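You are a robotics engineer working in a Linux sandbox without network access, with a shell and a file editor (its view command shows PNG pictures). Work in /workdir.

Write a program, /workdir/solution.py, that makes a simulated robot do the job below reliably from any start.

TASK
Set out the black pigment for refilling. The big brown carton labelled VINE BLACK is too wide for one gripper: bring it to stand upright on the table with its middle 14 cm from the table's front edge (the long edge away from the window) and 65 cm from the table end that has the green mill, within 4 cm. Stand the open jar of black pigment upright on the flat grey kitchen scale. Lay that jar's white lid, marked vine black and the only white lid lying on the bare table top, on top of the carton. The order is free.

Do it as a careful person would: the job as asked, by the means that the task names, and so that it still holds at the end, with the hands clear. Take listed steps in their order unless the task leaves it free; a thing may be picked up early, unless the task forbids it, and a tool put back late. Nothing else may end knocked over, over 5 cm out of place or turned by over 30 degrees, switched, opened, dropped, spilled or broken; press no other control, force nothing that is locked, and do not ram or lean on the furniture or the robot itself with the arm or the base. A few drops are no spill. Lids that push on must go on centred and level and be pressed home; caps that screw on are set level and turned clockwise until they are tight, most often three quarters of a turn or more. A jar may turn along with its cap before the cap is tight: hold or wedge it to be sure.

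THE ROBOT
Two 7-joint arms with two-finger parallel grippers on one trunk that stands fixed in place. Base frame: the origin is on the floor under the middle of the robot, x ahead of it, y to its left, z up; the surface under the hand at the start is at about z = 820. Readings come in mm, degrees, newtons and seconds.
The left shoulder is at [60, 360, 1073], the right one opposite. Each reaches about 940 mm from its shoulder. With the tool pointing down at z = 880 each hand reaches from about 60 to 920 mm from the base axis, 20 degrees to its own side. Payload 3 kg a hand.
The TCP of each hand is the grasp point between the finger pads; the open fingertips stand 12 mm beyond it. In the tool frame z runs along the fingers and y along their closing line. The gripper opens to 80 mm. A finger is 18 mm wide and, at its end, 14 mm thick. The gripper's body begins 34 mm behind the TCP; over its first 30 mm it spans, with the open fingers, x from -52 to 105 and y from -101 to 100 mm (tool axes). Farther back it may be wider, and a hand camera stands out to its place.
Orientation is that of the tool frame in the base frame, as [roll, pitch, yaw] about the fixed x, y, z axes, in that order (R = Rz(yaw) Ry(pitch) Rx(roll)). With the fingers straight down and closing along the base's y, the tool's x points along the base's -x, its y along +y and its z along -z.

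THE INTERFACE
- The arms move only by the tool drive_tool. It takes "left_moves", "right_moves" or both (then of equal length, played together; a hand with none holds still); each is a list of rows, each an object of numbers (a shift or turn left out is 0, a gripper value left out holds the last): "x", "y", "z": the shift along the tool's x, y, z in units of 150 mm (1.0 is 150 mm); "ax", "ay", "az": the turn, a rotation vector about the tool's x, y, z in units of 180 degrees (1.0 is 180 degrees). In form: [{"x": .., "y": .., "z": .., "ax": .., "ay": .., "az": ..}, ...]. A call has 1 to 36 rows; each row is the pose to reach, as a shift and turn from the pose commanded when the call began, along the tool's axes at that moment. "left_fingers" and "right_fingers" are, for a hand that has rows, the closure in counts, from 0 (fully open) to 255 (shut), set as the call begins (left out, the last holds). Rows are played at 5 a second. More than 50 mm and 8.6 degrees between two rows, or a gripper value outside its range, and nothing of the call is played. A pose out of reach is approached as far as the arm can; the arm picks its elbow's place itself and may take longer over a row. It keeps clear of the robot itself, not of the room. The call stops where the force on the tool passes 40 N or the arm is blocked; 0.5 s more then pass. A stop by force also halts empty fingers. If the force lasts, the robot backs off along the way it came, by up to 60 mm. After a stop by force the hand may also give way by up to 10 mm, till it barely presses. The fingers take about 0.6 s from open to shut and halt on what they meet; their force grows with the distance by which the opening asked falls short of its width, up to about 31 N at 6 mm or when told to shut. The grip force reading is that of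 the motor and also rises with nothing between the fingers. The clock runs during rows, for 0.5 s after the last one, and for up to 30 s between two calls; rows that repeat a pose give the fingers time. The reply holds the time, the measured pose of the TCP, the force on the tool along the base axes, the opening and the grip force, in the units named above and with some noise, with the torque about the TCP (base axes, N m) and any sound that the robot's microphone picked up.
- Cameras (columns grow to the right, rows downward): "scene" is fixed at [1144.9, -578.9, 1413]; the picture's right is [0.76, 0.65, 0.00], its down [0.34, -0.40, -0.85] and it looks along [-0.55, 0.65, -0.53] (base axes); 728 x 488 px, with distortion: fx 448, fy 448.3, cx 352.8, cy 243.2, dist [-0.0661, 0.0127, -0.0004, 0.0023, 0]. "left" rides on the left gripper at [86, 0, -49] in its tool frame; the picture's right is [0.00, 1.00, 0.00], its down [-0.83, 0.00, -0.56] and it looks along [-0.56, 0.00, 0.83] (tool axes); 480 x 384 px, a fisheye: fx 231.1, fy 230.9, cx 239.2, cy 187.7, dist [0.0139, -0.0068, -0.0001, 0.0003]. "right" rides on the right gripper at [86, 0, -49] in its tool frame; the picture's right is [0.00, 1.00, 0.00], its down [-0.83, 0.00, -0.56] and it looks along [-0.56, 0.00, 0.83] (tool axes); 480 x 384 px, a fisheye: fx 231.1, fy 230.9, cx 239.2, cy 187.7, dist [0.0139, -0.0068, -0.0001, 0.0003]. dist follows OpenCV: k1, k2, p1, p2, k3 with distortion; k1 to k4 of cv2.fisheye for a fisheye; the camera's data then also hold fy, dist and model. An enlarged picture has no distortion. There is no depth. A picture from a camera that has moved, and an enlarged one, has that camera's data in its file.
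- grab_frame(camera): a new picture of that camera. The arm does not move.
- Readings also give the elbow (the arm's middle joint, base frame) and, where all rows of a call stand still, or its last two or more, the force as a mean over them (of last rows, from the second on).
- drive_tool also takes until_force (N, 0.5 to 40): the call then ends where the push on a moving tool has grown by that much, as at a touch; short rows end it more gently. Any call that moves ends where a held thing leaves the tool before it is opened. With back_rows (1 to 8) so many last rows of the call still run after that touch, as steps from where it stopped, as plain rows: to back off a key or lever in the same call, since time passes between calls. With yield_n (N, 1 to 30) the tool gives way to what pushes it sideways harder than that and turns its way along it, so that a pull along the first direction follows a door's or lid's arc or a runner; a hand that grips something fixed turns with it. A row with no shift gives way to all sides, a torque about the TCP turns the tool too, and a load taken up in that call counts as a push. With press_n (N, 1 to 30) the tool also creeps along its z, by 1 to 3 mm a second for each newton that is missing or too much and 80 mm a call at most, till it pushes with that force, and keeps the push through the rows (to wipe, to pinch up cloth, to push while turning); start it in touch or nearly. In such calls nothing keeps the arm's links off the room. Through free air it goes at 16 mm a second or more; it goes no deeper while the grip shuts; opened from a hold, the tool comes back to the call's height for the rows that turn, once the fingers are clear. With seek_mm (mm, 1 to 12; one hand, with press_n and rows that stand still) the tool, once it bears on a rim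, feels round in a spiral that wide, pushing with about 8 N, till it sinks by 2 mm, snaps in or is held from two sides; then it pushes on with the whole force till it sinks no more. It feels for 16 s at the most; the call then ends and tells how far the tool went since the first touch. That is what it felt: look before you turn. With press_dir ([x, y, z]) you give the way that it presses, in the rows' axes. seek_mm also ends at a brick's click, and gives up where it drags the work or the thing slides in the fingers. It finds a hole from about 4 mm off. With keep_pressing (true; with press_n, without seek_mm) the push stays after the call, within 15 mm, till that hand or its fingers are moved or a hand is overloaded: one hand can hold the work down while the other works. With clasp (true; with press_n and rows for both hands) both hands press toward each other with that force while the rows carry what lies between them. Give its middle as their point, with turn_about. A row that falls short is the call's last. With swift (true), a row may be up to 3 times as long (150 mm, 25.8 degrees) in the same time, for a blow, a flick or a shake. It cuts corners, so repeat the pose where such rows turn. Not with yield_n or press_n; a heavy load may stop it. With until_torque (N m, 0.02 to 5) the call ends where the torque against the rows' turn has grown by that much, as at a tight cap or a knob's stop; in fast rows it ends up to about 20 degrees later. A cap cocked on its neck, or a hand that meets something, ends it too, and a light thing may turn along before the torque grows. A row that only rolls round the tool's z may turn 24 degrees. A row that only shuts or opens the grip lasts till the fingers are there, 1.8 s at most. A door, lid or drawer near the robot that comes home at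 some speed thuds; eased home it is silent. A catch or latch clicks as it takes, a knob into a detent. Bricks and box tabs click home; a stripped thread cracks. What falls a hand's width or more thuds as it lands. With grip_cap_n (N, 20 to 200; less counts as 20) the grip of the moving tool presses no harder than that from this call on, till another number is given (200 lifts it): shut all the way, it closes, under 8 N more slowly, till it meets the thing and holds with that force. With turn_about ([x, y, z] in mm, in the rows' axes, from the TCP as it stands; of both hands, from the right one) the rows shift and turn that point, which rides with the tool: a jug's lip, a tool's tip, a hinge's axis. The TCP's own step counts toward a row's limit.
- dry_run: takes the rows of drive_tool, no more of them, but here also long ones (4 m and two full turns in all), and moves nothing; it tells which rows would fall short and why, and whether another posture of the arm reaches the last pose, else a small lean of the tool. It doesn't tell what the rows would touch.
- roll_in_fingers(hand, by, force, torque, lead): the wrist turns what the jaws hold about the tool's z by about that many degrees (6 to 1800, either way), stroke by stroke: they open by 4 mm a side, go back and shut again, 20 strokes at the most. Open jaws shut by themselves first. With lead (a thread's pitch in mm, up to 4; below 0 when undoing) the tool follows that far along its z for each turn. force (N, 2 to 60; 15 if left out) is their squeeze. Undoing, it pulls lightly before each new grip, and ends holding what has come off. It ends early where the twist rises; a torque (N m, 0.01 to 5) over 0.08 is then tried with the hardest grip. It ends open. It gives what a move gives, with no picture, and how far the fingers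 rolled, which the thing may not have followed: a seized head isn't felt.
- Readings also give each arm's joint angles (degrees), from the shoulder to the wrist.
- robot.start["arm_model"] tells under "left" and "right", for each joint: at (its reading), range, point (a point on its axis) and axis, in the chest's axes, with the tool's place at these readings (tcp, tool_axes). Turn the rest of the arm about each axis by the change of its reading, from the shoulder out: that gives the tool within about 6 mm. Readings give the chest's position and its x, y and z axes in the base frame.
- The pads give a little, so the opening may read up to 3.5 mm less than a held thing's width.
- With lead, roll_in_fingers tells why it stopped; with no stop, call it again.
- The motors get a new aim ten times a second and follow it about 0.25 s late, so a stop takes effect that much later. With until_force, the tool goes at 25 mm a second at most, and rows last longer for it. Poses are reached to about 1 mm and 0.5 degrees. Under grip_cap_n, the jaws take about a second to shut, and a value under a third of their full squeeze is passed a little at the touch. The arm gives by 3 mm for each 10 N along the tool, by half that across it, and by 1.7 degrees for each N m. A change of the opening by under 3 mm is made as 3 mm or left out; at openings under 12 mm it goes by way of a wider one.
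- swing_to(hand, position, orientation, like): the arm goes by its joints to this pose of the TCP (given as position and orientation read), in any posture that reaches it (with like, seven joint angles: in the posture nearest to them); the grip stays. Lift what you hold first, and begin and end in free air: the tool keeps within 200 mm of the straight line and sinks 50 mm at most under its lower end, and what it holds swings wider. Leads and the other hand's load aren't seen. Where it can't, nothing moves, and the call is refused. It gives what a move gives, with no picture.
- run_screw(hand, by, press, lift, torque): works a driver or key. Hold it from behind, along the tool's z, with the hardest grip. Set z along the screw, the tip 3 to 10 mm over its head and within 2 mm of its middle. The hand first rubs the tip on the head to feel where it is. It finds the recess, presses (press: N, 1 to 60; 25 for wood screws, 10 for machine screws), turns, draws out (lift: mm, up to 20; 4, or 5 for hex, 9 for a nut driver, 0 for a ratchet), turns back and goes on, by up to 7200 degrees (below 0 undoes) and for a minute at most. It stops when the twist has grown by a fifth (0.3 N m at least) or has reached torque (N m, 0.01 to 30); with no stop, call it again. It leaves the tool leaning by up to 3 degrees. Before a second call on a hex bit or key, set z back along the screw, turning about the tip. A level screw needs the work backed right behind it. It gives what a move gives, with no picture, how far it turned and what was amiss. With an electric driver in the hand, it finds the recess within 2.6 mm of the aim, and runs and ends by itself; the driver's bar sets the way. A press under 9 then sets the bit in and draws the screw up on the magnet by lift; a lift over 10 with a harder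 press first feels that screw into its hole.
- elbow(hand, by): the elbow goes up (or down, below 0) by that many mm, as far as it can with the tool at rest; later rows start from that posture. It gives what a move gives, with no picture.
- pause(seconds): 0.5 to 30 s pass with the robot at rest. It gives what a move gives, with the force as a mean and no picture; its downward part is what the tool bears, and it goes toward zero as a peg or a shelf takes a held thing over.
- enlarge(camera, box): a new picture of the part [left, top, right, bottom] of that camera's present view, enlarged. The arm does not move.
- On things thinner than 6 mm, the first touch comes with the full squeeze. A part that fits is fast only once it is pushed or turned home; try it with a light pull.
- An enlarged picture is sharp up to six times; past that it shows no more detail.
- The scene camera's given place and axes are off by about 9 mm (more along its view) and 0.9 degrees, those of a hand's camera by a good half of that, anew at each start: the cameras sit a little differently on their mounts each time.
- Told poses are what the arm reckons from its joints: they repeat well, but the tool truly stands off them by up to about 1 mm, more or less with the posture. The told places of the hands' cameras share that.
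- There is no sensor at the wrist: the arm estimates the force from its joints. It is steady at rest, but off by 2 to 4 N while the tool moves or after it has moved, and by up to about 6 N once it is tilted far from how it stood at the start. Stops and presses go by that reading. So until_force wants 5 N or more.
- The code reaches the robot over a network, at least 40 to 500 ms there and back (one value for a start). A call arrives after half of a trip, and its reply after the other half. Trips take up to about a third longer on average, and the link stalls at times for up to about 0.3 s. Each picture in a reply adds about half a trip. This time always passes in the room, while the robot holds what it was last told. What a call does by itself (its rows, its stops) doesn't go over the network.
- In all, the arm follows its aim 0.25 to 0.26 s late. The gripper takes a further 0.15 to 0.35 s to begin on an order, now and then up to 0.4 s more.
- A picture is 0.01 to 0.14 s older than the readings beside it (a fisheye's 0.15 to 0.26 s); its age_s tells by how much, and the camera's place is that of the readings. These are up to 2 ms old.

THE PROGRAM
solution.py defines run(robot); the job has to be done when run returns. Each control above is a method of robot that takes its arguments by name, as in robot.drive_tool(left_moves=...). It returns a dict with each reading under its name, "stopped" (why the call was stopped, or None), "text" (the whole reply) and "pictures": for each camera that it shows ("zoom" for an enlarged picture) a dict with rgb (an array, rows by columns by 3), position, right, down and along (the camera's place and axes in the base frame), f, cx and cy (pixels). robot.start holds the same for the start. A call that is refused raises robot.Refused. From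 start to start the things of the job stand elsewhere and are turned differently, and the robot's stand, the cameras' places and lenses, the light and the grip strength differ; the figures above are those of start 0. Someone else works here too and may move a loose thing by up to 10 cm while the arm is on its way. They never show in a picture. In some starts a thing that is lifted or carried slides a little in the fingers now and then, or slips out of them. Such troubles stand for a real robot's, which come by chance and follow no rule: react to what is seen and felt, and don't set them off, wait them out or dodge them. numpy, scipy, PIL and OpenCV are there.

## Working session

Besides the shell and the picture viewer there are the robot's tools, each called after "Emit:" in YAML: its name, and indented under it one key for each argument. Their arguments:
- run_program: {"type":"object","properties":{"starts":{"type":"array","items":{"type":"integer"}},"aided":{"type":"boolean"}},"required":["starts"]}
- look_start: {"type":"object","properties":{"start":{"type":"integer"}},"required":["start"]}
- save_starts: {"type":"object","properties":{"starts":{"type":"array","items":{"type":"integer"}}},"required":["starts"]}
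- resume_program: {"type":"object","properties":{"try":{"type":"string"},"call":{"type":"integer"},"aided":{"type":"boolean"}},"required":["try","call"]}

Start 0 reads:
t: 0.0
left_position: [631.9, 271.7, 1253.9]
left_orientation: [180.0, 0.0, 179.9]
left_force: [0.0, 0.0, 0.0]
left_wrist_torque: [0.0, 0.0, 0.0]
left_width: 80.0
left_finger_force: 0.0
left_joint angles: [4.7, 4.3, 4.3, 86.3, -0.3, 89.4, 8.9]
left_elbow: [165.1, 345.1, 1382.2]
right_position: [544.5, -163.9, 1237.4]
right_orientation: [179.9, 0.0, -180.0]
right_force: [0.0, 0.0, 0.0]
right_wrist_torque: [0.0, 0.0, 0.0]
right_width: 80.0
right_finger_force: 0.1
right_joint angles: [16.4, -6.8, 5.2, 101.9, 0.7, 84.8, 21.6]
right_elbow: [100.1, -339.9, 1397.0]
chest position: [-0.0, 0.0, 1072.9]
chest axes: [[1.0, -0.0002, 0.0], [0.0002, 1.0, 0.0], [0.0, 0.0, 1.0]]
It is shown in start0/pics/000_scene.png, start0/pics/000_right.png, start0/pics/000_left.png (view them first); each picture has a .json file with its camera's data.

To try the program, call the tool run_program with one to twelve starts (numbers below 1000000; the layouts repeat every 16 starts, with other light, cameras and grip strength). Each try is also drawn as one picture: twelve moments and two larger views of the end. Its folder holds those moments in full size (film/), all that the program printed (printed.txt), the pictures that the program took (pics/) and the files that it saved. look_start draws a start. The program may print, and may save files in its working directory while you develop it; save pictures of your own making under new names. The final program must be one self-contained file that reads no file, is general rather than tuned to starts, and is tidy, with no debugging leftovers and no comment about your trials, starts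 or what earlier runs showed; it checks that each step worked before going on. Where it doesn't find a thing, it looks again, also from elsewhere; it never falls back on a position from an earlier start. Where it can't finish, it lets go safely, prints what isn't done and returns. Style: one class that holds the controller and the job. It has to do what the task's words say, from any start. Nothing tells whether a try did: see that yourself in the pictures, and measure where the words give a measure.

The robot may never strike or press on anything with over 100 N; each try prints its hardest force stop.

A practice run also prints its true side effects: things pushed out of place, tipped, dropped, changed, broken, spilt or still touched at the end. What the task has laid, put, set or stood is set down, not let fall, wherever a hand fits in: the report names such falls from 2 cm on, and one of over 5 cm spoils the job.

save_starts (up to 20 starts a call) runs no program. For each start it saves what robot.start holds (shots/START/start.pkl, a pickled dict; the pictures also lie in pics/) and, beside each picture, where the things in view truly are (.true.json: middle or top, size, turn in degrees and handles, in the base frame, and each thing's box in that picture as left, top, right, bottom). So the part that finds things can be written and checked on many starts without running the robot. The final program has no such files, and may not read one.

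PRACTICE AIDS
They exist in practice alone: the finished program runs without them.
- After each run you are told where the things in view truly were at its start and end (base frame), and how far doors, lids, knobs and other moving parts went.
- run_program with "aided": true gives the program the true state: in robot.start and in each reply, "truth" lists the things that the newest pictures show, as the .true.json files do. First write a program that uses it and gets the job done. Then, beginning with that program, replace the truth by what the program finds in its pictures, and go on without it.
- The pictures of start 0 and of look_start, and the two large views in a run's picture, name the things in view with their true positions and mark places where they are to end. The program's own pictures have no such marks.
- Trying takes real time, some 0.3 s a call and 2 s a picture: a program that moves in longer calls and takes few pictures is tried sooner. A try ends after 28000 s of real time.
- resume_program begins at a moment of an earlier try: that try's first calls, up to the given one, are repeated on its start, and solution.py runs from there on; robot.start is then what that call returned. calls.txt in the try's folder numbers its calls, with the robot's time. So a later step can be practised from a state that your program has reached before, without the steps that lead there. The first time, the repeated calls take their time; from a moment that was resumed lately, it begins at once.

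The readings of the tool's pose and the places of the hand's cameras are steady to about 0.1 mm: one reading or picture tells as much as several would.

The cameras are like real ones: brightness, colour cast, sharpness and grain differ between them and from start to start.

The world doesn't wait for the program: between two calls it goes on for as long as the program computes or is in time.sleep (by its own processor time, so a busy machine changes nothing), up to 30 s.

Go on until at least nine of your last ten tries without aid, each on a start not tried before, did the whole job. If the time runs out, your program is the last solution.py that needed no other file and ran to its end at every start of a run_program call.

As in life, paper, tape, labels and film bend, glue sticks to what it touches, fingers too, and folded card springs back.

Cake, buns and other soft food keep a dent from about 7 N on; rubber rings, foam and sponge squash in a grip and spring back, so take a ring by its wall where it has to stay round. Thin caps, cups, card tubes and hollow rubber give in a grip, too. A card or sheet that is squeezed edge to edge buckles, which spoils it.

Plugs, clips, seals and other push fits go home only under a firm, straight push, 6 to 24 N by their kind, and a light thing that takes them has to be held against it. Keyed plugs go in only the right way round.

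```bash
cd /workdir; ls -laR . | head -50; cat start0/pics/*.json; nproc; free -g; python3 -c "import cv2, scipy, numpy; print(cv2.__version__, scipy.__version__, numpy.__version__)"; pip list 2>/dev/null
```

```text
.:
total 16
drwxr-xr-x  4 agent agent 4096 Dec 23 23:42 .
drwxr-xr-x 22 root  root  4096 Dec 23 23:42 ..
drwxr-xr-x  2 agent agent 4096 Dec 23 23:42 pics
drwxr-xr-x  3 agent agent 4096 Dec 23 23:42 start0

./pics:
total 8
drwxr-xr-x 2 agent agent 4096 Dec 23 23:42 .
drwxr-xr-x 4 agent agent 4096 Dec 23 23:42 ..

./start0:
total 12
drwxr-xr-x 3 agent agent 4096 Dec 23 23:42 .
drwxr-xr-x 4 agent agent 4096 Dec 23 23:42 ..
drwxr-xr-x 2 agent agent 4096 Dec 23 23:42 pics

./start0/pics:
total 1200
drwxr-xr-x 2 agent agent   4096 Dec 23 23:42 .
drwxr-xr-x 3 agent agent   4096 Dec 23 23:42 ..
-rw-r--r-- 1 agent agent    270 Jan  1  1970 000_left.json
-rw-r--r-- 1 agent agent 300226 Jan  1  1970 000_left.png
-rw-r--r-- 1 agent agent    273 Jan  1  1970 000_right.json
-rw-r--r-- 1 agent agent 291430 Jan  1  1970 000_right.png
-rw-r--r-- 1 agent agent    274 Jan  1  1970 000_scene.json
-rw-r--r-- 1 agent agent 608208 Jan  1  1970 000_scene.png
{"position": [546.5, 271.8, 1302.4], "right": [0.0019, 1.0, -0.0014], "down": [0.827, -0.0008, 0.5624], "along": [0.5624, -0.0023, -0.827], "f": 231.1, "cx": 239.2, "cy": 187.7, "fy": 230.9, "dist": [0.0139, -0.0068, -0.0001, 0.0003], "model": "fisheye", "age_s": 0.243}{"position": [458.8, -164.2, 1286.5], "right": [0.0011, 1.0, -0.0001], "down": [0.8265, -0.0009, 0.5629], "along": [0.5629, -0.0007, -0.8265], "f": 231.1, "cx": 239.2, "cy": 187.7, "fy": 230.9, "dist": [0.0139, -0.0068, -0.0001, 0.0003], "model": "fisheye", "age_s": 0.193}{"position": [1144.9, -578.9, 1413.0], "right": [0.7642, 0.645, 0.0], "down": [0.3413, -0.4043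, -0.8485], "along": [-0.5473, 0.6484, -0.5291], "f": 448.0, "cx": 352.8, "cy": 243.2, "fy": 448.3, "dist": [-0.0661, 0.0127, -0.0004, 0.0023, 0], "model": "radial", "age_s": 0.02}2
               total        used        free      shared  buff/cache   available
Mem:               3           0           3           0           0           3
Swap:              0           0           0
4.12.0 1.16.1 2.3.5
```

View /workdir/start0/pics/000_scene.png

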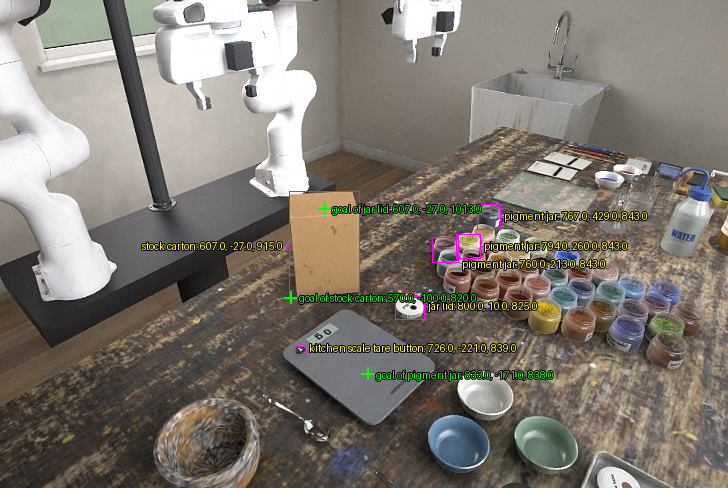

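View /workdir/start0/pics/000_right.png

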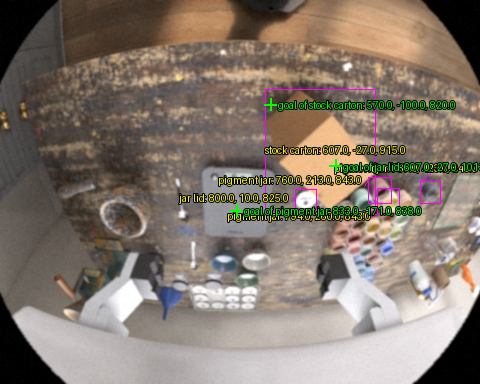

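View /workdir/start0/pics/000_left.png

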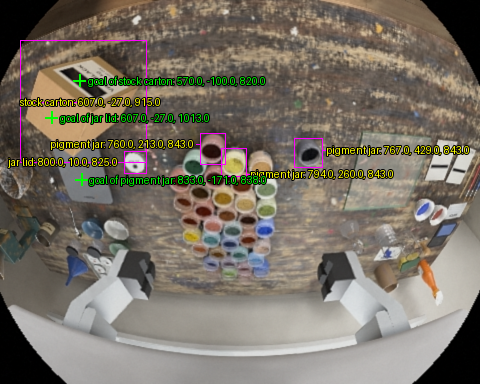

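Emit:
save_starts:
  starts: [0,1,2,3,4,5,6,7,8,9,10,11,12,13,14,15]

```text
shots/0: start.pkl, pics/000_scene.true.json, pics/000_right.true.json, pics/000_left.true.json
shots/1: start.pkl, pics/000_scene.true.json, pics/000_right.true.json, pics/000_left.true.json
shots/2: start.pkl, pics/000_scene.true.json, pics/000_right.true.json, pics/000_left.true.json
shots/3: start.pkl, pics/000_scene.true.json, pics/000_right.true.json, pics/000_left.true.json
shots/4: start.pkl, pics/000_scene.true.json, pics/000_right.true.json, pics/000_left.true.json
shots/5: start.pkl, pics/000_scene.true.json, pics/000_right.true.json, pics/000_left.true.json
shots/6: start.pkl, pics/000_scene.true.json, pics/000_right.true.json, pics/000_left.true.json
shots/7: start.pkl, pics/000_scene.true.json, pics/000_right.true.json, pics/000_left.true.json
shots/8: start.pkl, pics/000_scene.true.json, pics/000_right.true.json, pics/000_left.true.json
shots/9: start.pkl, pics/000_scene.true.json, pics/000_right.true.json, pics/000_left.true.json
shots/10: start.pkl, pics/000_scene.true.json, pics/000_right.true.json, pics/000_left.true.json
shots/11: start.pkl, pics/000_scene.true.json, pics/000_right.true.json, pics/000_left.true.json
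shots/12: start.pkl, pics/000_scene.true.json, pics/000_right.true.json, pics/000_left.true.json
shots/13: start.pkl, pics/000_scene.true.json, pics/000_right.true.json, pics/000_left.true.json
shots/14: start.pkl, pics/000_scene.true.json, pics/000_right.true.json, pics/000_left.true.json
shots/15: start.pkl, pics/000_scene.true.json, pics/000_right.true.json, pics/000_left.true.json
```

```bash
cd /workdir; ls -la shots/0 shots/0/pics; cat shots/0/pics/000_scene.true.json; echo; python3 -c "
import pickle
d=pickle.load(open('shots/0/start.pkl','rb'))
for k,v in d.items():
    if k=='pictures':
        for c,p in v.items(): print(c,{a:(b if a!='rgb' else b.shape) for a,b in p.items()})
    else: print(k,v)
"
```

```text
shots/0:
total 2140
drwxr-xr-x  3 agent agent    4096 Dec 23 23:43 .
drwxr-xr-x 18 agent agent    4096 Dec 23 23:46 ..
drwxr-xr-x  2 agent agent    4096 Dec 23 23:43 pics
-rw-r--r--  1 agent agent 2176635 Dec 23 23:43 start.pkl

shots/0/pics:
total 1188
drwxr-xr-x 2 agent agent   4096 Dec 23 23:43 .
drwxr-xr-x 3 agent agent   4096 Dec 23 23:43 ..
-rw-r--r-- 1 agent agent    270 Jan  1  1970 000_left.json
-rw-r--r-- 1 agent agent 290303 Jan  1  1970 000_left.png
-rw-r--r-- 1 agent agent   1262 Jan  1  1970 000_left.true.json
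-rw-r--r-- 1 agent agent    273 Jan  1  1970 000_right.json
-rw-r--r-- 1 agent agent 290625 Jan  1  1970 000_right.png
-rw-r--r-- 1 agent agent   1263 Jan  1  1970 000_right.true.json
-rw-r--r-- 1 agent agent    274 Jan  1  1970 000_scene.json
-rw-r--r-- 1 agent agent 600199 Jan  1  1970 000_scene.png
-rw-r--r-- 1 agent agent   1293 Jan  1  1970 000_scene.true.json
{"time_s": 0.0, "things": [{"name": "stock carton", "centre": [607.0, -27.0, 915.0], "size": [130.0, 100.0, 190.0], "yaw": -132.0, "tilt": 0, "foot_top_z": [820.0, 1010.0], "box": [289, 191, 359, 297]}, {"name": "table front", "top": [555.0, 250.0, 820.0], "size": [1840.0, 230.0], "yaw": -90.0}, {"name": "pigment jar", "centre": [767.0, 429.0, 843.0], "size": [55.0, 55.0, 47.0], "yaw": 137.0, "tilt": 0, "foot_top_z": [820.0, 867.0], "box": [477, 204, 500, 229]}, {"name": "kitchen scale pan", "top": [833.0, -171.0, 838.0], "size": [146.0, 140.0], "yaw": -93.0}, {"name": "jar lid", "centre": [800.0, 10.0, 825.0], "size": [56.0, 56.0, 10.0], "yaw": -90.0, "tilt": 0, "foot_top_z": [820.0, 830.0], "box": [395, 296, 424, 319]}, {"name": "pigment jar", "centre": [760.0, 213.0, 843.0], "size": [55.0, 55.0, 47.0], "yaw": 85.0, "tilt": 0, "foot_top_z": [820.0, 867.0], "box": [432, 237, 458, 262]}, {"name": "kitchen scale tare button", "centre": [726.0, -221.0, 839.0], "handles": [[726.0, -221.0, 841.0]], "moves": "slides", "axis": [0.0, 0.0, -1.0], "now": -0.0, "shut_open": [0.0, 2.0], "box": [295, 346, 305, 355]}, {"name": "pigment jar", "centre": [794.0, 260.0, 843.0], "size": [55.0, 55.0, 47.0], "yaw": -70.0, "tilt": 0, "foot_top_z": [820.0, 867.0], "box": [456, 234, 480, 258]}]}
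stopped None
text t: 0.0
left_position: [631.9, 271.7, 1253.9]
left_orientation: [180.0, 0.0, 179.9]
left_force: [0.0, 0.0, 0.0]
left_wrist_torque: [0.0, 0.0, 0.0]
left_width: 80.0
left_finger_force: 0.0
left_joint angles: [4.7, 4.3, 4.3, 86.3, -0.3, 89.4, 8.9]
left_elbow: [165.1, 345.1, 1382.2]
right_position: [544.5, -163.9, 1237.4]
right_orientation: [179.9, 0.0, -180.0]
right_force: [0.0, 0.0, 0.0]
right_wrist_torque: [0.0, 0.0, 0.0]
right_width: 80.0
right_finger_force: 0.1
right_joint angles: [16.4, -6.8, 5.2, 101.9, 0.7, 84.8, 21.6]
right_elbow: [100.1, -339.9, 1397.0]
chest position: [-0.0, 0.0, 1072.9]
chest axes: [[1.0, -0.0002, 0.0], [0.0002, 1.0, 0.0], [0.0, 0.0, 1.0]]
t 0.0
left_position [631.9, 271.7, 1253.9]
left_orientation [180.0, 0.0, 179.9]
left_force [0.0, 0.0, 0.0]
left_wrist_torque [0.0, 0.0, 0.0]
left_width 80.0
left_finger_force 0.0
left_joint angles [4.7, 4.3, 4.3, 86.3, -0.3, 89.4, 8.9]
left_elbow [165.1, 345.1, 1382.2]
right_position [544.5, -163.9, 1237.4]
right_orientation [179.9, 0.0, -180.0]
right_force [0.0, 0.0, 0.0]
right_wrist_torque [0.0, 0.0, 0.0]
right_width 80.0
right_finger_force 0.1
right_joint angles [16.4, -6.8, 5.2, 101.9, 0.7, 84.8, 21.6]
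right_elbow [100.1, -339.9, 1397.0]
chest position [-0.0, 0.0, 1072.9]
chest axes [[1.0, -0.0002, 0.0], [0.0002, 1.0, 0.0], [0.0, 0.0, 1.0]]
scene {'position': array([1144.9, -578.9, 1413. ]), 'right': array([0.7642, 0.645 , 0.    ]), 'down': array([ 0.3413, -0.4043, -0.8485]), 'along': array([-0.5473,  0.6484, -0.5291]), 'f': 448.0, 'cx': 352.8, 'cy': 243.2, 'fy': 448.3, 'dist': array([-0.0661,  0.0127, -0.0004,  0.0023,  0.    ]), 'model': 'radial', 'age_s': 0.02, 'rgb': (488, 728, 3)}
right {'position': array([ 458.8, -164.2, 1286.5]), 'right': array([ 1.1e-03,  1.0e+00, -1.0e-04]), 'down': array([ 0.8265, -0.0009,  0.5629]), 'along': array([ 5.629e-01, -7.000e-04, -8.265e-01]), 'f': 231.1, 'cx': 239.2, 'cy': 187.7, 'fy': 230.9, 'dist': array([ 0.0139, -0.0068, -0.0001,  0.0003]), 'model': 'fisheye', 'age_s': 0.193, 'rgb': (384, 480, 3)}
left {'position': array([ 546.5,  271.8, 1302.4]), 'right': array([ 0.0019,  1.    , -0.0014]), 'down': array([ 8.270e-01, -8.000e-04,  5.624e-01]), 'along': array([ 0.5624, -0.0023, -0.827 ]), 'f': 231.1, 'cx': 239.2, 'cy': 187.7, 'fy': 230.9, 'dist': array([ 0.0139, -0.0068, -0.0001,  0.0003]), 'model': 'fisheye', 'age_s': 0.243, 'rgb': (384, 480, 3)}
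arm_model {'left': {'at': [4.66, 4.27, 4.3, 86.32, -0.31, 89.41, 8.91], 'range': [[-164.0, 164.0], [-99.0, 99.0], [-164.0, 164.0], [6.0, 174.0], [-164.0, 164.0], [-33.0, 179.0], [-209.0, 119.0]], 'point': [[60.0, 360.0, 0.0], [60.0, 360.0, 0.0], [83.4, 358.1, 315.1], [164.7, 345.3, 309.0], [544.9, 285.8, 387.6], [544.9, 285.8, 387.6], [631.9, 272.1, 280.7]], 'axis': [[0.0, 0.0, -1.0], [0.0813, 0.9967, 0.0], [-0.0742, 0.006, -0.9972], [0.1556, 0.9878, -0.0056], [-0.9878, 0.1556, 0.01], [0.1556, 0.9878, -0.0002], [-0.0003, 0.0002, 1.0]], 'slides': [False, False, False, False, False, False, False], 'tcp': [631.9, 272.1, 180.7], 'tool_axes': [[-1.0, 0.0008, -0.0003], [0.0008, 1.0, -0.0002], [0.0003, -0.0002, -1.0]]}, 'right': {'at': [16.4, -6.8, 5.24, 101.89, 0.66, 84.81, 21.56], 'range': [[-164.0, 164.0], [-99.0, 99.0], [-164.0, 164.0], [6.0, 174.0], [-164.0, 164.0], [-33.0, 179.0], [-209.0, 119.0]], 'point': [[60.0, -360.0, 0.0], [60.0, -360.0, 0.0], [24.1, -370.6, 313.8], [100.2, -340.3, 323.5], [462.5, -196.3, 371.4], [462.5, -196.3, 371.4], [544.4, -163.9, 264.5]], 'axis': [[0.0, 0.0, 1.0], [-0.2823, 0.9593, 0.0], [-0.1136, -0.0334, 0.993], [-0.3681, 0.9297, -0.0108], [0.9264, 0.3658, -0.0892], [-0.3672, 0.9301, 0.0007], [0.0009, 0.0011, -1.0]], 'slides': [False, False, False, False, False, False, False], 'tcp': [544.5, -163.8, 164.5], 'tool_axes': [[-1.0, 0.0002, -0.0009], [0.0002, 1.0, 0.0011], [0.0009, 0.0011, -1.0]]}}
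```

```bash
cd /workdir; mkdir -p tmp; cat > tmp/mont.py <<'E'
import sys, cv2, numpy as np
def mont(files, out, cols, scale=1.0):
    ims=[cv2.imread(f) if isinstance(f,str) else f for f in files]
    ims=[cv2.resize(i,None,fx=scale,fy=scale,interpolation=cv2.INTER_AREA if scale<1 else cv2.INTER_CUBIC) for i in ims]
    h=max(i.shape[0] for i in ims); w=max(i.shape[1] for i in ims)
    rows=(len(ims)+cols-1)//cols
    M=np.zeros((rows*h,cols*w,3),np.uint8)
    for k,i in enumerate(ims):
        M[k//cols*h:k//cols*h+i.shape[0],k%cols*w:k%cols*w+i.shape[1]]=i
    cv2.imwrite(out,M)
if __name__=='__main__':
    mont(sys.argv[4:],sys.argv[1],int(sys.argv[2]),float(sys.argv[3]))
E
for g in 0 1 2 3; do python3 tmp/mont.py tmp/sc$g.png 2 1 $(for i in 0 1 2 3; do echo shots/$((g*4+i))/pics/000_scene.png; done); done
```

```text
(no output)
```

View /workdir/tmp/sc0.png

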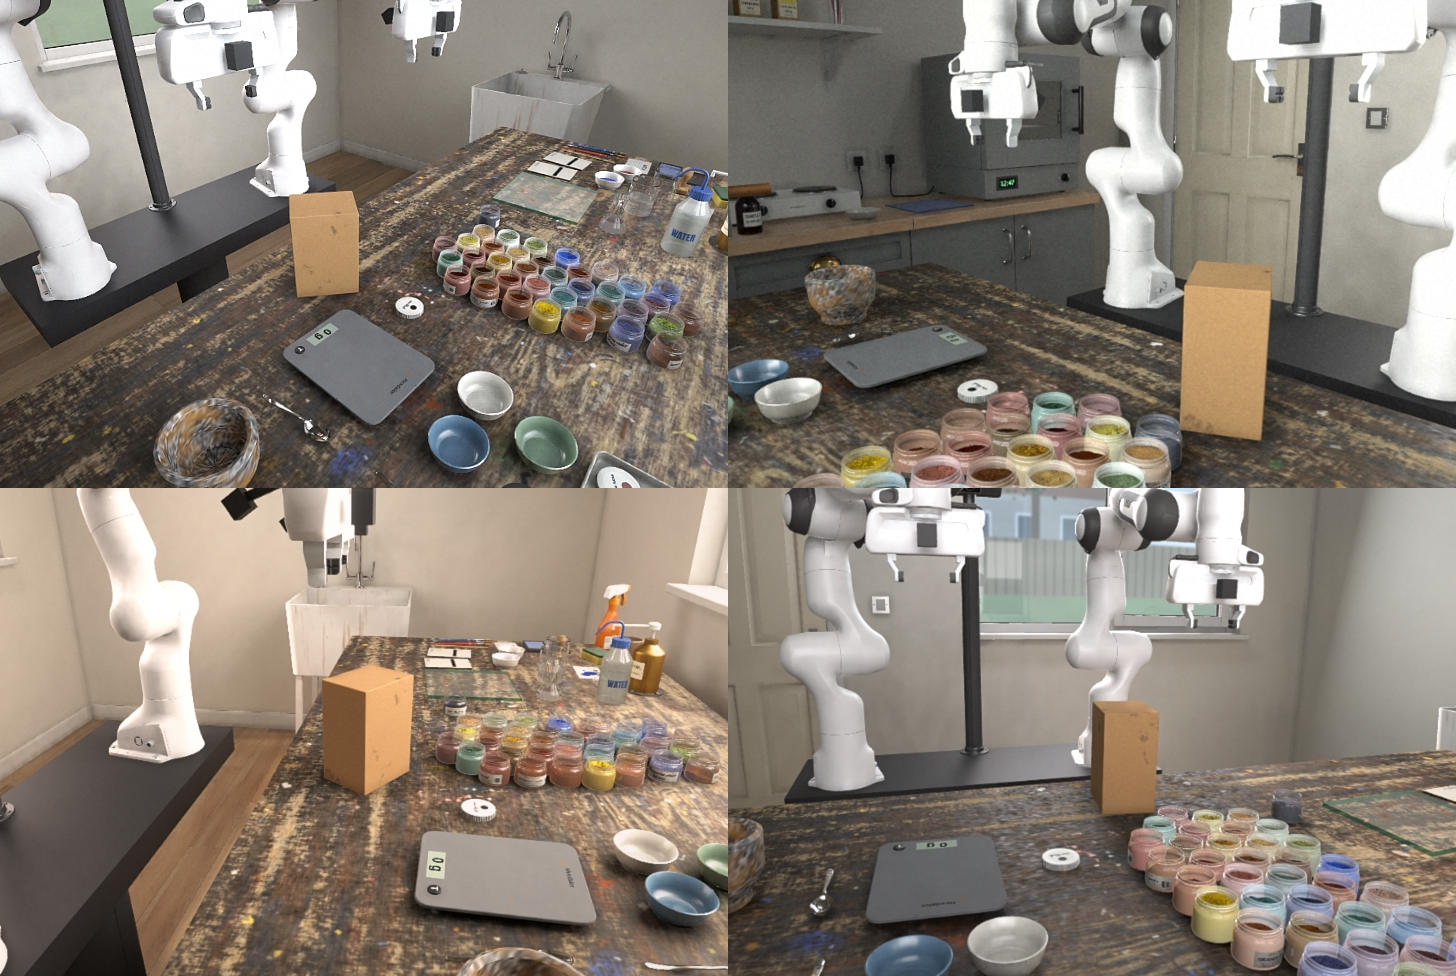

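View /workdir/tmp/sc1.png

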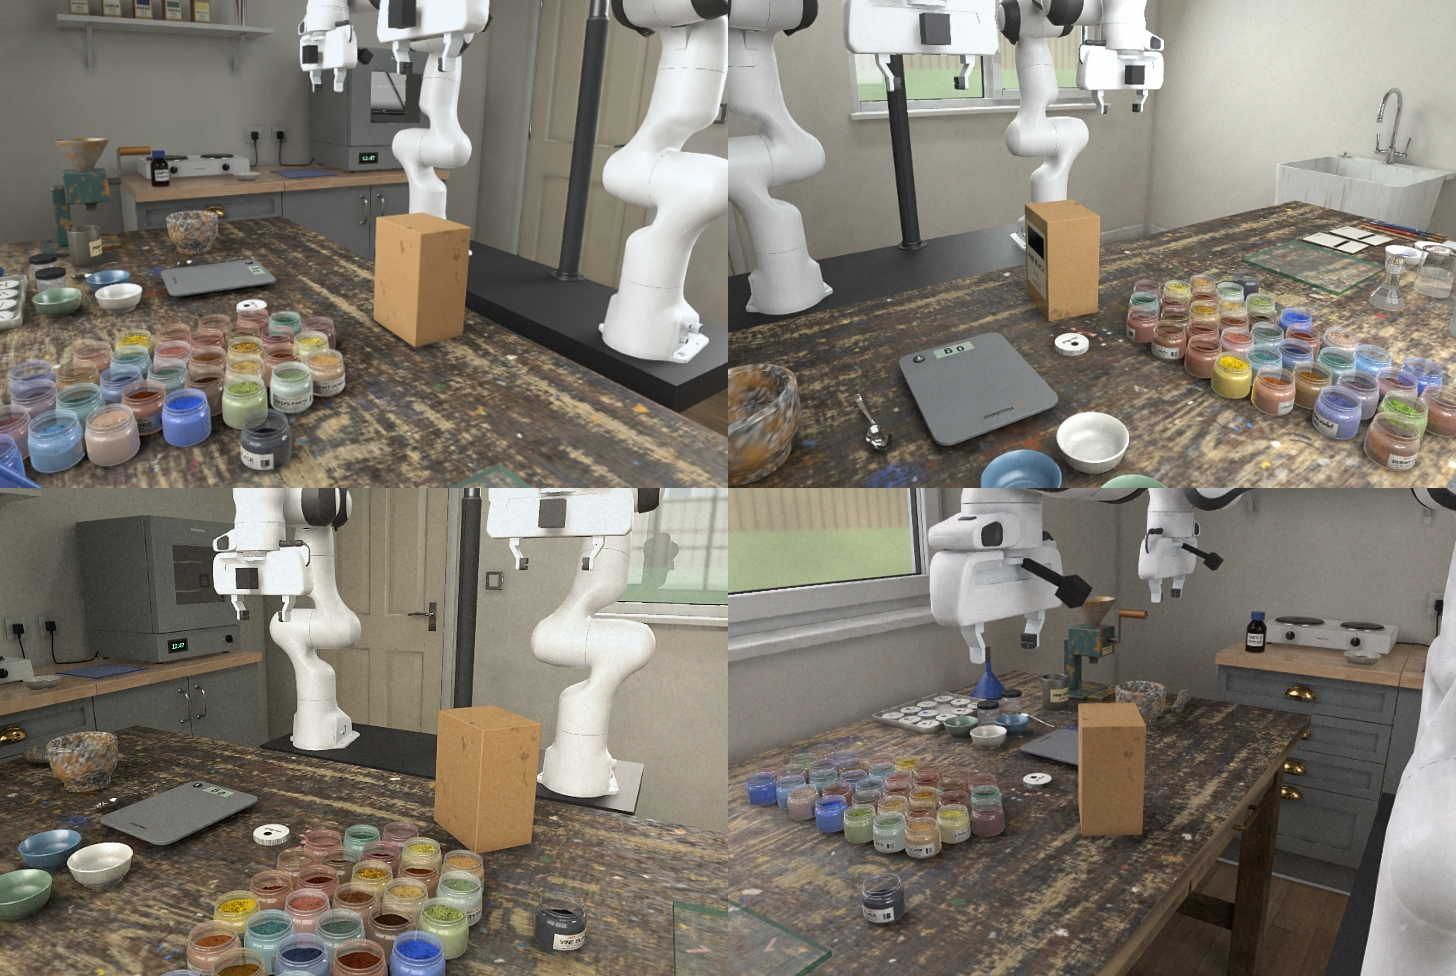

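View /workdir/tmp/sc2.png

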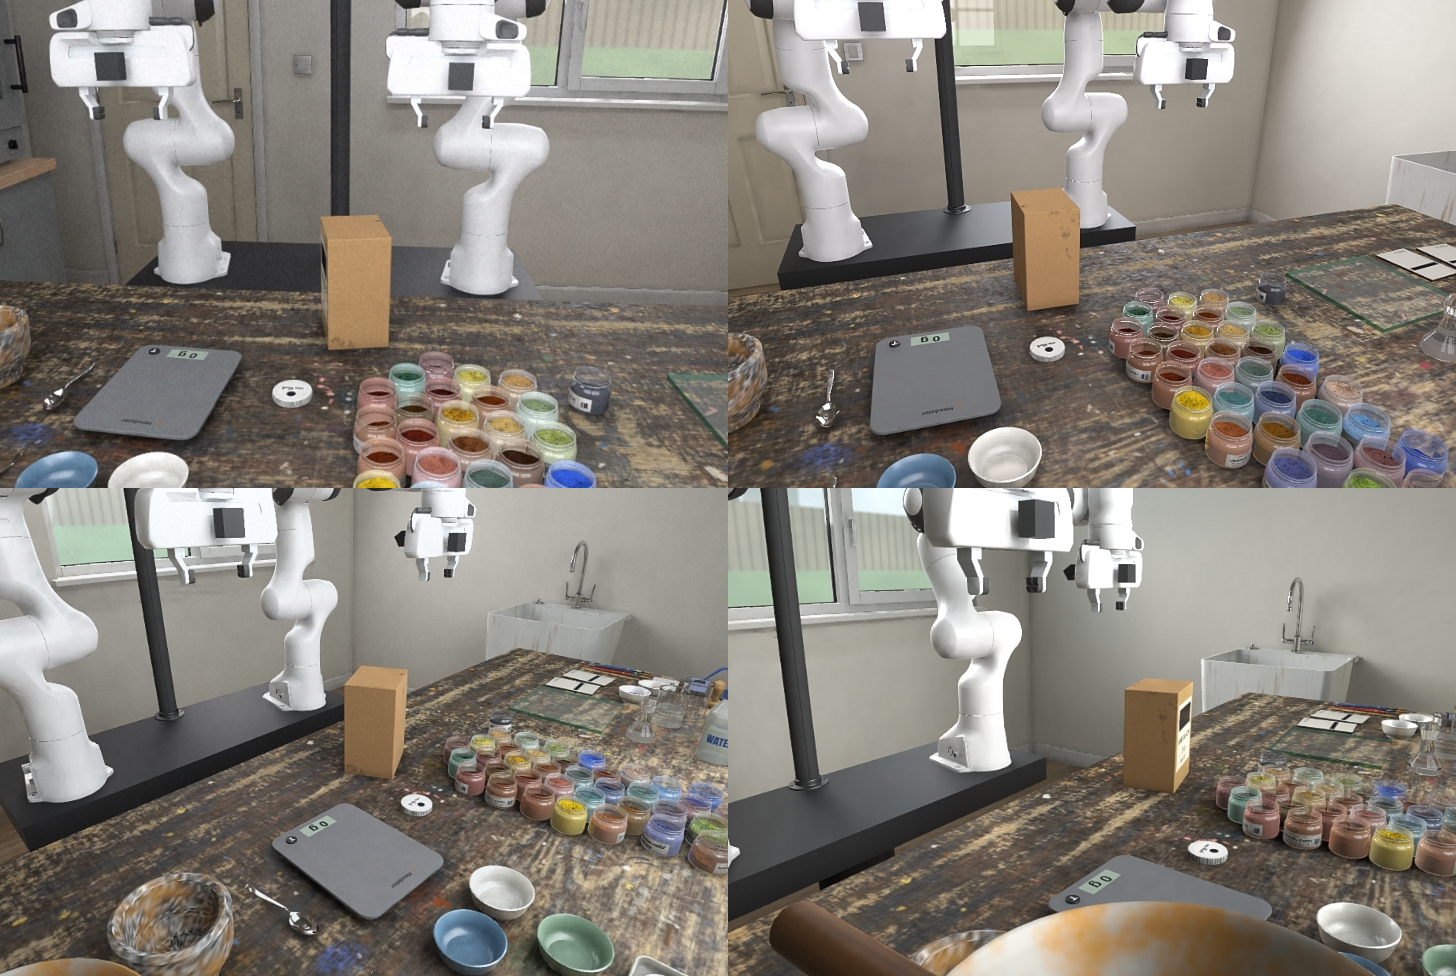

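View /workdir/tmp/sc3.png

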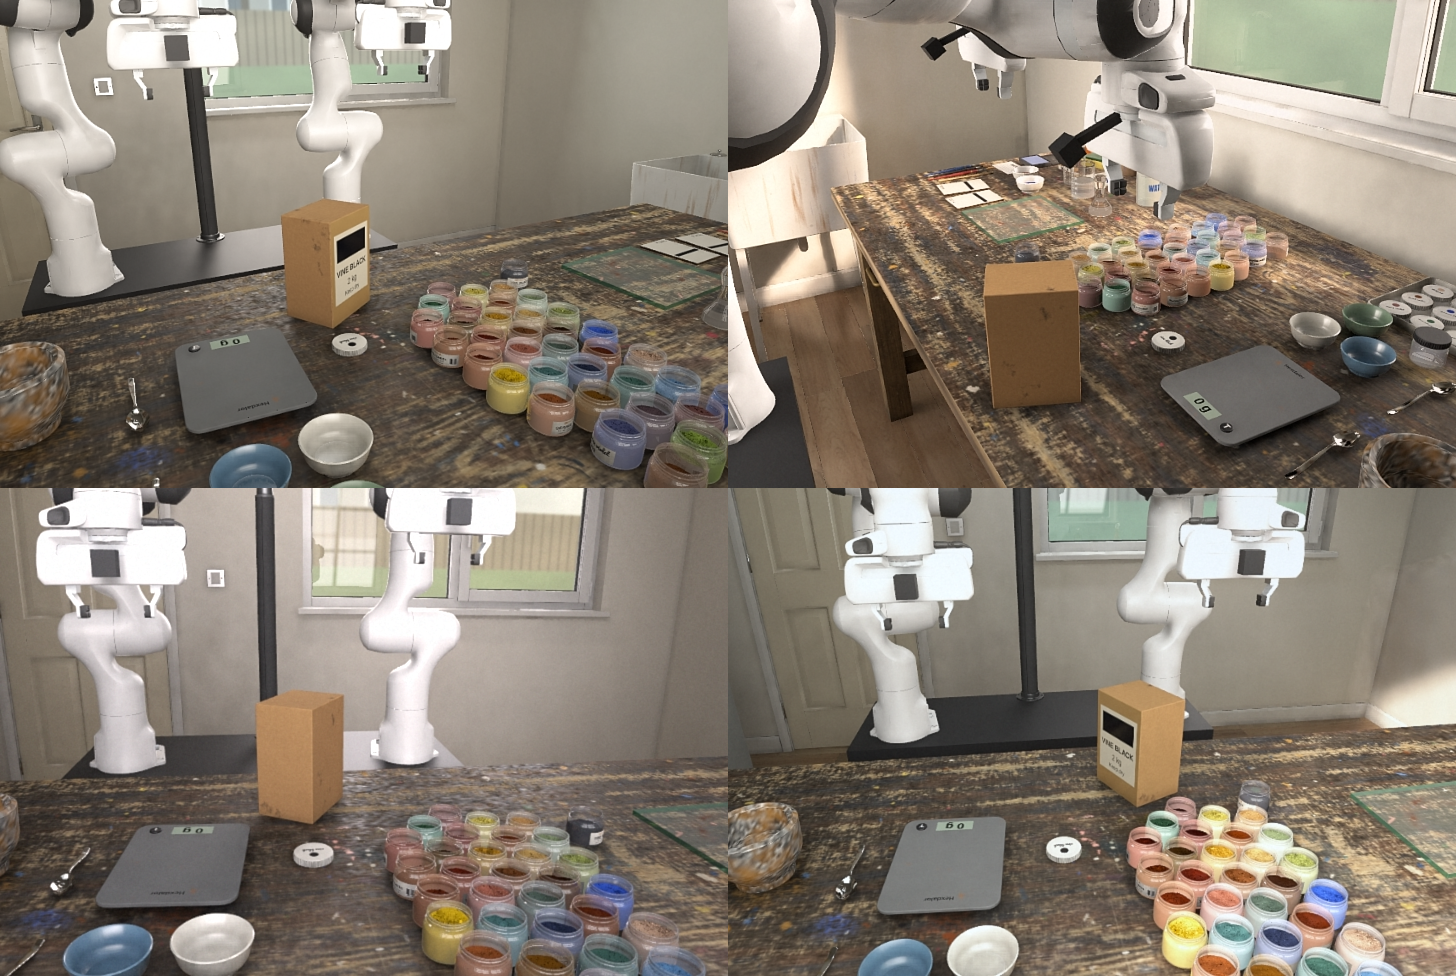

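```bash
cd /workdir; cat > tmp/tr.py <<'E'
import json,sys,pickle
for s in sys.argv[1:]:
    d=pickle.load(open(f'shots/{s}/start.pkl','rb'))
    print('==',s,'L',d['left_position'],'R',d['right_position'],'chest',d['chest position'],'cam',d['pictures']['scene']['position'], round(d['pictures']['scene']['f']))
    seen=set()
    out=[]
    for c in ('scene','left','right'):
        for t in json.load(open(f'shots/{s}/pics/000_{c}.true.json'))['things']:
            p=t.get('centre',t.get('top'))
            k=(t['name'],tuple(p))
            if k in seen: continue
            seen.add(k)
            out.append(f"{t['name'].split()[-1]} {[int(x) for x in p]} {[int(x) for x in t.get('size',[])] if t['name'] not in ('xpigment jar',) else ''} {t.get('yaw','')}")
    print('   '+'; '.join(out))
E
python3 tmp/tr.py $(seq 0 15)
```

```text
== 0 L [631.9, 271.7, 1253.9] R [544.5, -163.9, 1237.4] chest [-0.0, 0.0, 1072.9] cam [1144.9 -578.9 1413. ] 448
   carton [607, -27, 915] [130, 100, 190] -132.0; front [555, 250, 820] [1840, 230] -90.0; jar [767, 429, 843] [55, 55, 47] 137.0; pan [833, -171, 838] [146, 140] -93.0; lid [800, 10, 825] [56, 56, 10] -90.0; jar [760, 213, 843] [55, 55, 47] 85.0; button [726, -221, 839] [] ; jar [794, 260, 843] [55, 55, 47] -70.0
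== 1 L [571.1, 342.2, 1233.9] R [574.4, -224.1, 1169.2] chest [0.2, -0.0, 1073.0] cam [1208.1  655.7 1209.9] 616
   carton [546, 235, 915] [130, 100, 190] 29.0; front [505, 200, 820] [1840, 230] -90.0; jar [701, 248, 843] [55, 55, 47] -35.0; pan [783, -221, 838] [146, 140] -93.0; lid [750, -40, 825] [56, 56, 10] -90.0; button [676, -270, 839] [] ; scale [765, -220, 829] [170, 220, 18] -93.0; teaspoon [760, -365, 827] [140, 29, 14] 2.0; jar [752, 271, 843] [55, 55, 47] -170.0; mortar [750, -500, 865] [130, 127, 90] -90.0
== 2 L [483.5, 258.1, 1191.5] R [536.4, -187.2, 1226.9] chest [0.0, -0.1, 1073.0] cam [ 648.7 -791.2 1299.2] 555
   carton [555, 122, 915] [130, 100, 190] -125.0; front [505, 250, 820] [1840, 230] -90.0; jar [729, 465, 843] [55, 55, 47] 18.0; pan [783, -171, 838] [146, 140] -93.0; lid [750, 10, 825] [56, 56, 10] -90.0; button [676, -221, 839] [] ; jar [710, 213, 843] [55, 55, 47] 85.0; jar [744, 260, 843] [55, 55, 47] -70.0; jar [752, 321, 843] [55, 55, 47] -170.0
== 3 L [553.2, 391.0, 1167.5] R [495.4, -152.5, 1244.1] chest [-0.1, 0.0, 1073.0] cam [1499.7 -187.1 1186.2] 548
   carton [580, 195, 915] [130, 100, 190] 170.0; front [555, 250, 820] [1840, 230] -90.0; jar [741, 458, 843] [55, 55, 47] -163.0; pan [833, -171, 838] [146, 140] -93.0; lid [800, 10, 825] [56, 56, 10] -90.0; jar [802, 321, 843] [55, 55, 47] -170.0; jar [760, 213, 843] [55, 55, 47] 85.0; jar [794, 260, 843] [55, 55, 47] -70.0
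== 4 L [582.6, 288.6, 1253.4] R [510.8, -150.7, 1234.3] chest [-0.0, 0.1, 1073.1] cam [1043.5  898.6 1200.4] 524
   carton [520, 218, 915] [130, 100, 190] -91.0; front [505, 250, 820] [1840, 230] -90.0; jar [877, 426, 843] [55, 55, 47] 104.0; pan [783, -171, 838] [146, 140] -93.0; lid [750, 10, 825] [56, 56, 10] -90.0; button [676, -221, 839] [] ; jar [710, 213, 843] [55, 55, 47] 85.0; jar [744, 260, 843] [55, 55, 47] -70.0
== 5 L [488.2, 271.1, 1184.6] R [596.4, -158.0, 1239.3] chest [-0.0, -0.0, 1073.0] cam [1283.4 -395.1 1252.9] 485
   carton [553, 85, 915] [130, 100, 190] -12.0; front [455, 250, 820] [1840, 230] -90.0; jar [733, 421, 843] [55, 55, 47] -128.0; pan [733, -171, 838] [146, 140] -93.0; lid [700, 10, 825] [56, 56, 10] -90.0; jar [660, 213, 843] [55, 55, 47] 85.0; jar [694, 260, 843] [55, 55, 47] -70.0; button [626, -221, 839] [] ; jar [702, 321, 843] [55, 55, 47] -170.0; jar [698, 171, 843] [55, 55, 47] 170.0; scale [715, -170, 829] [170, 220, 18] -93.0; jar [730, 217, 843] [55, 55, 47] -110.0; jar [747, 278, 843] [55, 55, 47] -80.0; jar [758, 336, 843] [55, 55, 47] 170.0; jar [738, 132, 843] [55, 55, 47] -50.0
== 6 L [499.5, 353.8, 1235.9] R [567.5, -133.9, 1148.9] chest [0.2, 0.1, 1073.0] cam [1397.8  538.8 1231.2] 567
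   carton [569, 288, 915] [130, 100, 190] -130.0; front [505, 250, 820] [1840, 230] -90.0; jar [799, 452, 843] [55, 55, 47] 161.0; pan [783, -171, 838] [146, 140] -93.0; lid [750, 10, 825] [56, 56, 10] -90.0; button [676, -220, 839] [] ; scale [765, -170, 829] [170, 220, 18] -93.0; teaspoon [760, -315, 827] [140, 29, 14] 2.0
== 7 L [541.7, 361.0, 1173.8] R [598.5, -236.6, 1174.4] chest [-0.1, 0.0, 1073.0] cam [  97.7  916.9 1304.1] 616
   carton [558, 70, 915] [130, 100, 190] -56.0; front [505, 250, 820] [1840, 230] -90.0; jar [677, 470, 843] [55, 55, 47] -179.0; pan [783, -171, 838] [146, 140] -93.0; lid [750, 10, 825] [56, 56, 10] -90.0; button [676, -221, 839] [] ; scale [765, -170, 829] [170, 220, 18] -93.0; jar [752, 321, 843] [55, 55, 47] -170.0; teaspoon [760, -315, 827] [140, 29, 14] 2.0; jar [710, 213, 843] [55, 55, 47] 85.0; jar [744, 260, 843] [55, 55, 47] -70.0; mortar [750, -450, 865] [130, 127, 90] -90.0; jar [808, 336, 843] [55, 55, 47] 170.0; jar [797, 278, 843] [55, 55, 47] -80.0; jar [780, 217, 843] [55, 55, 47] -110.0; jar [748, 171, 843] [55, 55, 47] 170.0
== 8 L [533.8, 231.5, 1192.0] R [591.2, -235.4, 1204.2] chest [0.0, -0.0, 1073.0] cam [1418.6  140.7 1299. ] 596
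   carton [490, 82, 915] [130, 100, 190] 12.0; front [455, 250, 820] [1840, 230] -90.0; jar [688, 426, 843] [55, 55, 47] 7.0; pan [733, -171, 838] [146, 140] -93.0; lid [700, 10, 825] [56, 56, 10] -90.0; button [626, -221, 839] [] ; jar [660, 213, 843] [55, 55, 47] 85.0; jar [694, 260, 843] [55, 55, 47] -70.0; jar [698, 171, 843] [55, 55, 47] 170.0; scale [715, -170, 829] [170, 220, 18] -93.0; jar [702, 321, 843] [55, 55, 47] -170.0; jar [730, 217, 843] [55, 55, 47] -110.0; teaspoon [710, -315, 827] [140, 29, 14] 2.0; jar [747, 278, 843] [55, 55, 47] -80.0; mortar [700, -450, 865] [130, 127, 90] -90.0; jar [738, 132, 843] [55, 55, 47] -50.0
== 9 L [585.3, 353.5, 1172.7] R [632.4, -190.6, 1252.6] chest [-0.1, -0.2, 1073.1] cam [1475.4 -194.2 1311.5] 510
   carton [606, 67, 915] [130, 100, 190] 177.0; front [555, 250, 820] [1840, 230] -90.0; jar [784, 467, 843] [55, 55, 47] -42.0; pan [833, -171, 838] [146, 140] -93.0; lid [800, 10, 825] [56, 56, 10] -90.0; jar [802, 321, 843] [55, 55, 47] -170.0; jar [760, 213, 843] [55, 55, 47] 85.0; jar [794, 260, 843] [55, 55, 47] -70.0; button [726, -220, 839] [] ; jar [847, 278, 843] [55, 55, 47] -80.0; jar [858, 336, 843] [55, 55, 47] 170.0; jar [830, 217, 843] [55, 55, 47] -110.0; jar [798, 171, 843] [55, 55, 47] 170.0
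== 10 L [579.9, 287.9, 1191.7] R [538.3, -214.5, 1226.9] chest [0.1, 0.1, 1072.9] cam [1150.8 -585.  1298.7] 464
   carton [585, 92, 915] [130, 100, 190] -63.0; front [505, 250, 820] [1840, 230] -90.0; jar [704, 429, 843] [55, 55, 47] 25.0; pan [783, -171, 838] [146, 140] -93.0; lid [750, 10, 825] [56, 56, 10] -90.0; jar [710, 213, 843] [55, 55, 47] 85.0; jar [744, 260, 843] [55, 55, 47] -70.0; jar [752, 321, 843] [55, 55, 47] -170.0; jar [748, 171, 843] [55, 55, 47] 170.0; button [676, -221, 839] [] ; jar [780, 217, 843] [55, 55, 47] -110.0; jar [797, 278, 843] [55, 55, 47] -80.0; jar [808, 336, 843] [55, 55, 47] 170.0; jar [788, 132, 843] [55, 55, 47] -50.0; jar [835, 233, 843] [55, 55, 47] -150.0; jar [821, 178, 843] [55, 55, 47] -70.0
== 11 L [438.9, 360.9, 1152.7] R [643.6, -172.5, 1202.9] chest [-0.0, 0.1, 1073.0] cam [1071.1 -650.9 1210.5] 571
   carton [589, 308, 915] [130, 100, 190] 102.0; front [555, 300, 820] [1840, 230] -90.0; jar [770, 464, 843] [55, 55, 47] -16.0; pan [833, -121, 838] [146, 140] -93.0; lid [800, 60, 825] [56, 56, 10] -90.0; button [726, -171, 839] [] ; scale [815, -120, 829] [170, 220, 18] -93.0; teaspoon [810, -265, 827] [140, 29, 14] 2.0; mortar [800, -400, 865] [130, 127, 90] -90.0
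== 12 L [492.4, 306.0, 1241.7] R [512.1, -128.3, 1215.6] chest [-0.0, 0.0, 1073.0] cam [1392.1 -235.  1252.1] 504
   carton [606, 87, 915] [130, 100, 190] 123.0; front [505, 300, 820] [1840, 230] -90.0; jar [681, 462, 843] [55, 55, 47] 93.0; pan [783, -121, 838] [146, 140] -93.0; lid [750, 60, 825] [56, 56, 10] -90.0; button [676, -171, 839] [] 
== 13 L [555.4, 299.9, 1242.1] R [570.8, -101.2, 1170.1] chest [0.1, -0.1, 1073.1] cam [ 189.6 -641.7 1395.5] 616
   carton [504, 70, 915] [130, 100, 190] 157.0; front [505, 300, 820] [1840, 230] -90.0; jar [676, 473, 843] [55, 55, 47] 138.0; pan [783, -121, 838] [146, 140] -93.0; lid [750, 60, 825] [56, 56, 10] -90.0; button [676, -171, 839] [] ; scale [765, -120, 829] [170, 220, 18] -93.0; jar [710, 263, 843] [55, 55, 47] 85.0; teaspoon [760, -265, 827] [140, 29, 14] 2.0; jar [744, 310, 843] [55, 55, 47] -70.0
== 14 L [579.8, 287.1, 1239.9] R [613.3, -213.0, 1159.1] chest [-0.0, -0.2, 1073.0] cam [1476.8    7.2 1206.5] 565
   carton [557, 56, 915] [130, 100, 190] -30.0; front [505, 300, 820] [1840, 230] -90.0; jar [743, 478, 843] [55, 55, 47] 150.0; pan [783, -121, 838] [146, 140] -93.0; lid [750, 60, 825] [56, 56, 10] -90.0; button [676, -171, 839] [] ; scale [765, -120, 829] [170, 220, 18] -93.0; mortar [750, -400, 865] [130, 127, 90] -90.0; teaspoon [760, -265, 827] [140, 29, 14] 2.0; jar [710, 263, 843] [55, 55, 47] 85.0; jar [744, 310, 843] [55, 55, 47] -70.0; jar [748, 221, 843] [55, 55, 47] 170.0; jar [752, 371, 843] [55, 55, 47] -170.0; crank [876, -560, 1049] [] ; jar [780, 267, 843] [55, 55, 47] -110.0
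== 15 L [607.5, 313.5, 1186.7] R [537.1, -211.6, 1151.8] chest [-0.1, -0.1, 1073.1] cam [1420.3  -54.3 1351.7] 526
   carton [560, 174, 915] [130, 100, 190] 25.0; front [505, 250, 820] [1840, 230] -90.0; jar [674, 364, 843] [55, 55, 47] 1.0; pan [783, -171, 838] [146, 140] -93.0; lid [750, 10, 825] [56, 56, 10] -90.0; button [676, -221, 839] [] ; jar [710, 213, 843] [55, 55, 47] 85.0; jar [752, 321, 843] [55, 55, 47] -170.0; jar [744, 260, 843] [55, 55, 47] -70.0; scale [765, -170, 829] [170, 220, 18] -93.0; jar [797, 278, 843] [55, 55, 47] -80.0; jar [780, 217, 843] [55, 55, 47] -110.0; jar [748, 171, 843] [55, 55, 47] 170.0; jar [808, 336, 843] [55, 55, 47] 170.0; teaspoon [760, -315, 827] [140, 29, 14] 2.0; jar [835, 233, 843] [55, 55, 47] -150.0
```

```bash
cd /workdir; python3 tmp/mont.py tmp/h0.png 3 1 $(for i in 1 2 5 13 15 11; do echo shots/$i/pics/000_right.png; done)  $(for i in 1 13 15; do echo shots/$i/pics/000_left.png; done)
```

```text
(no output)
```

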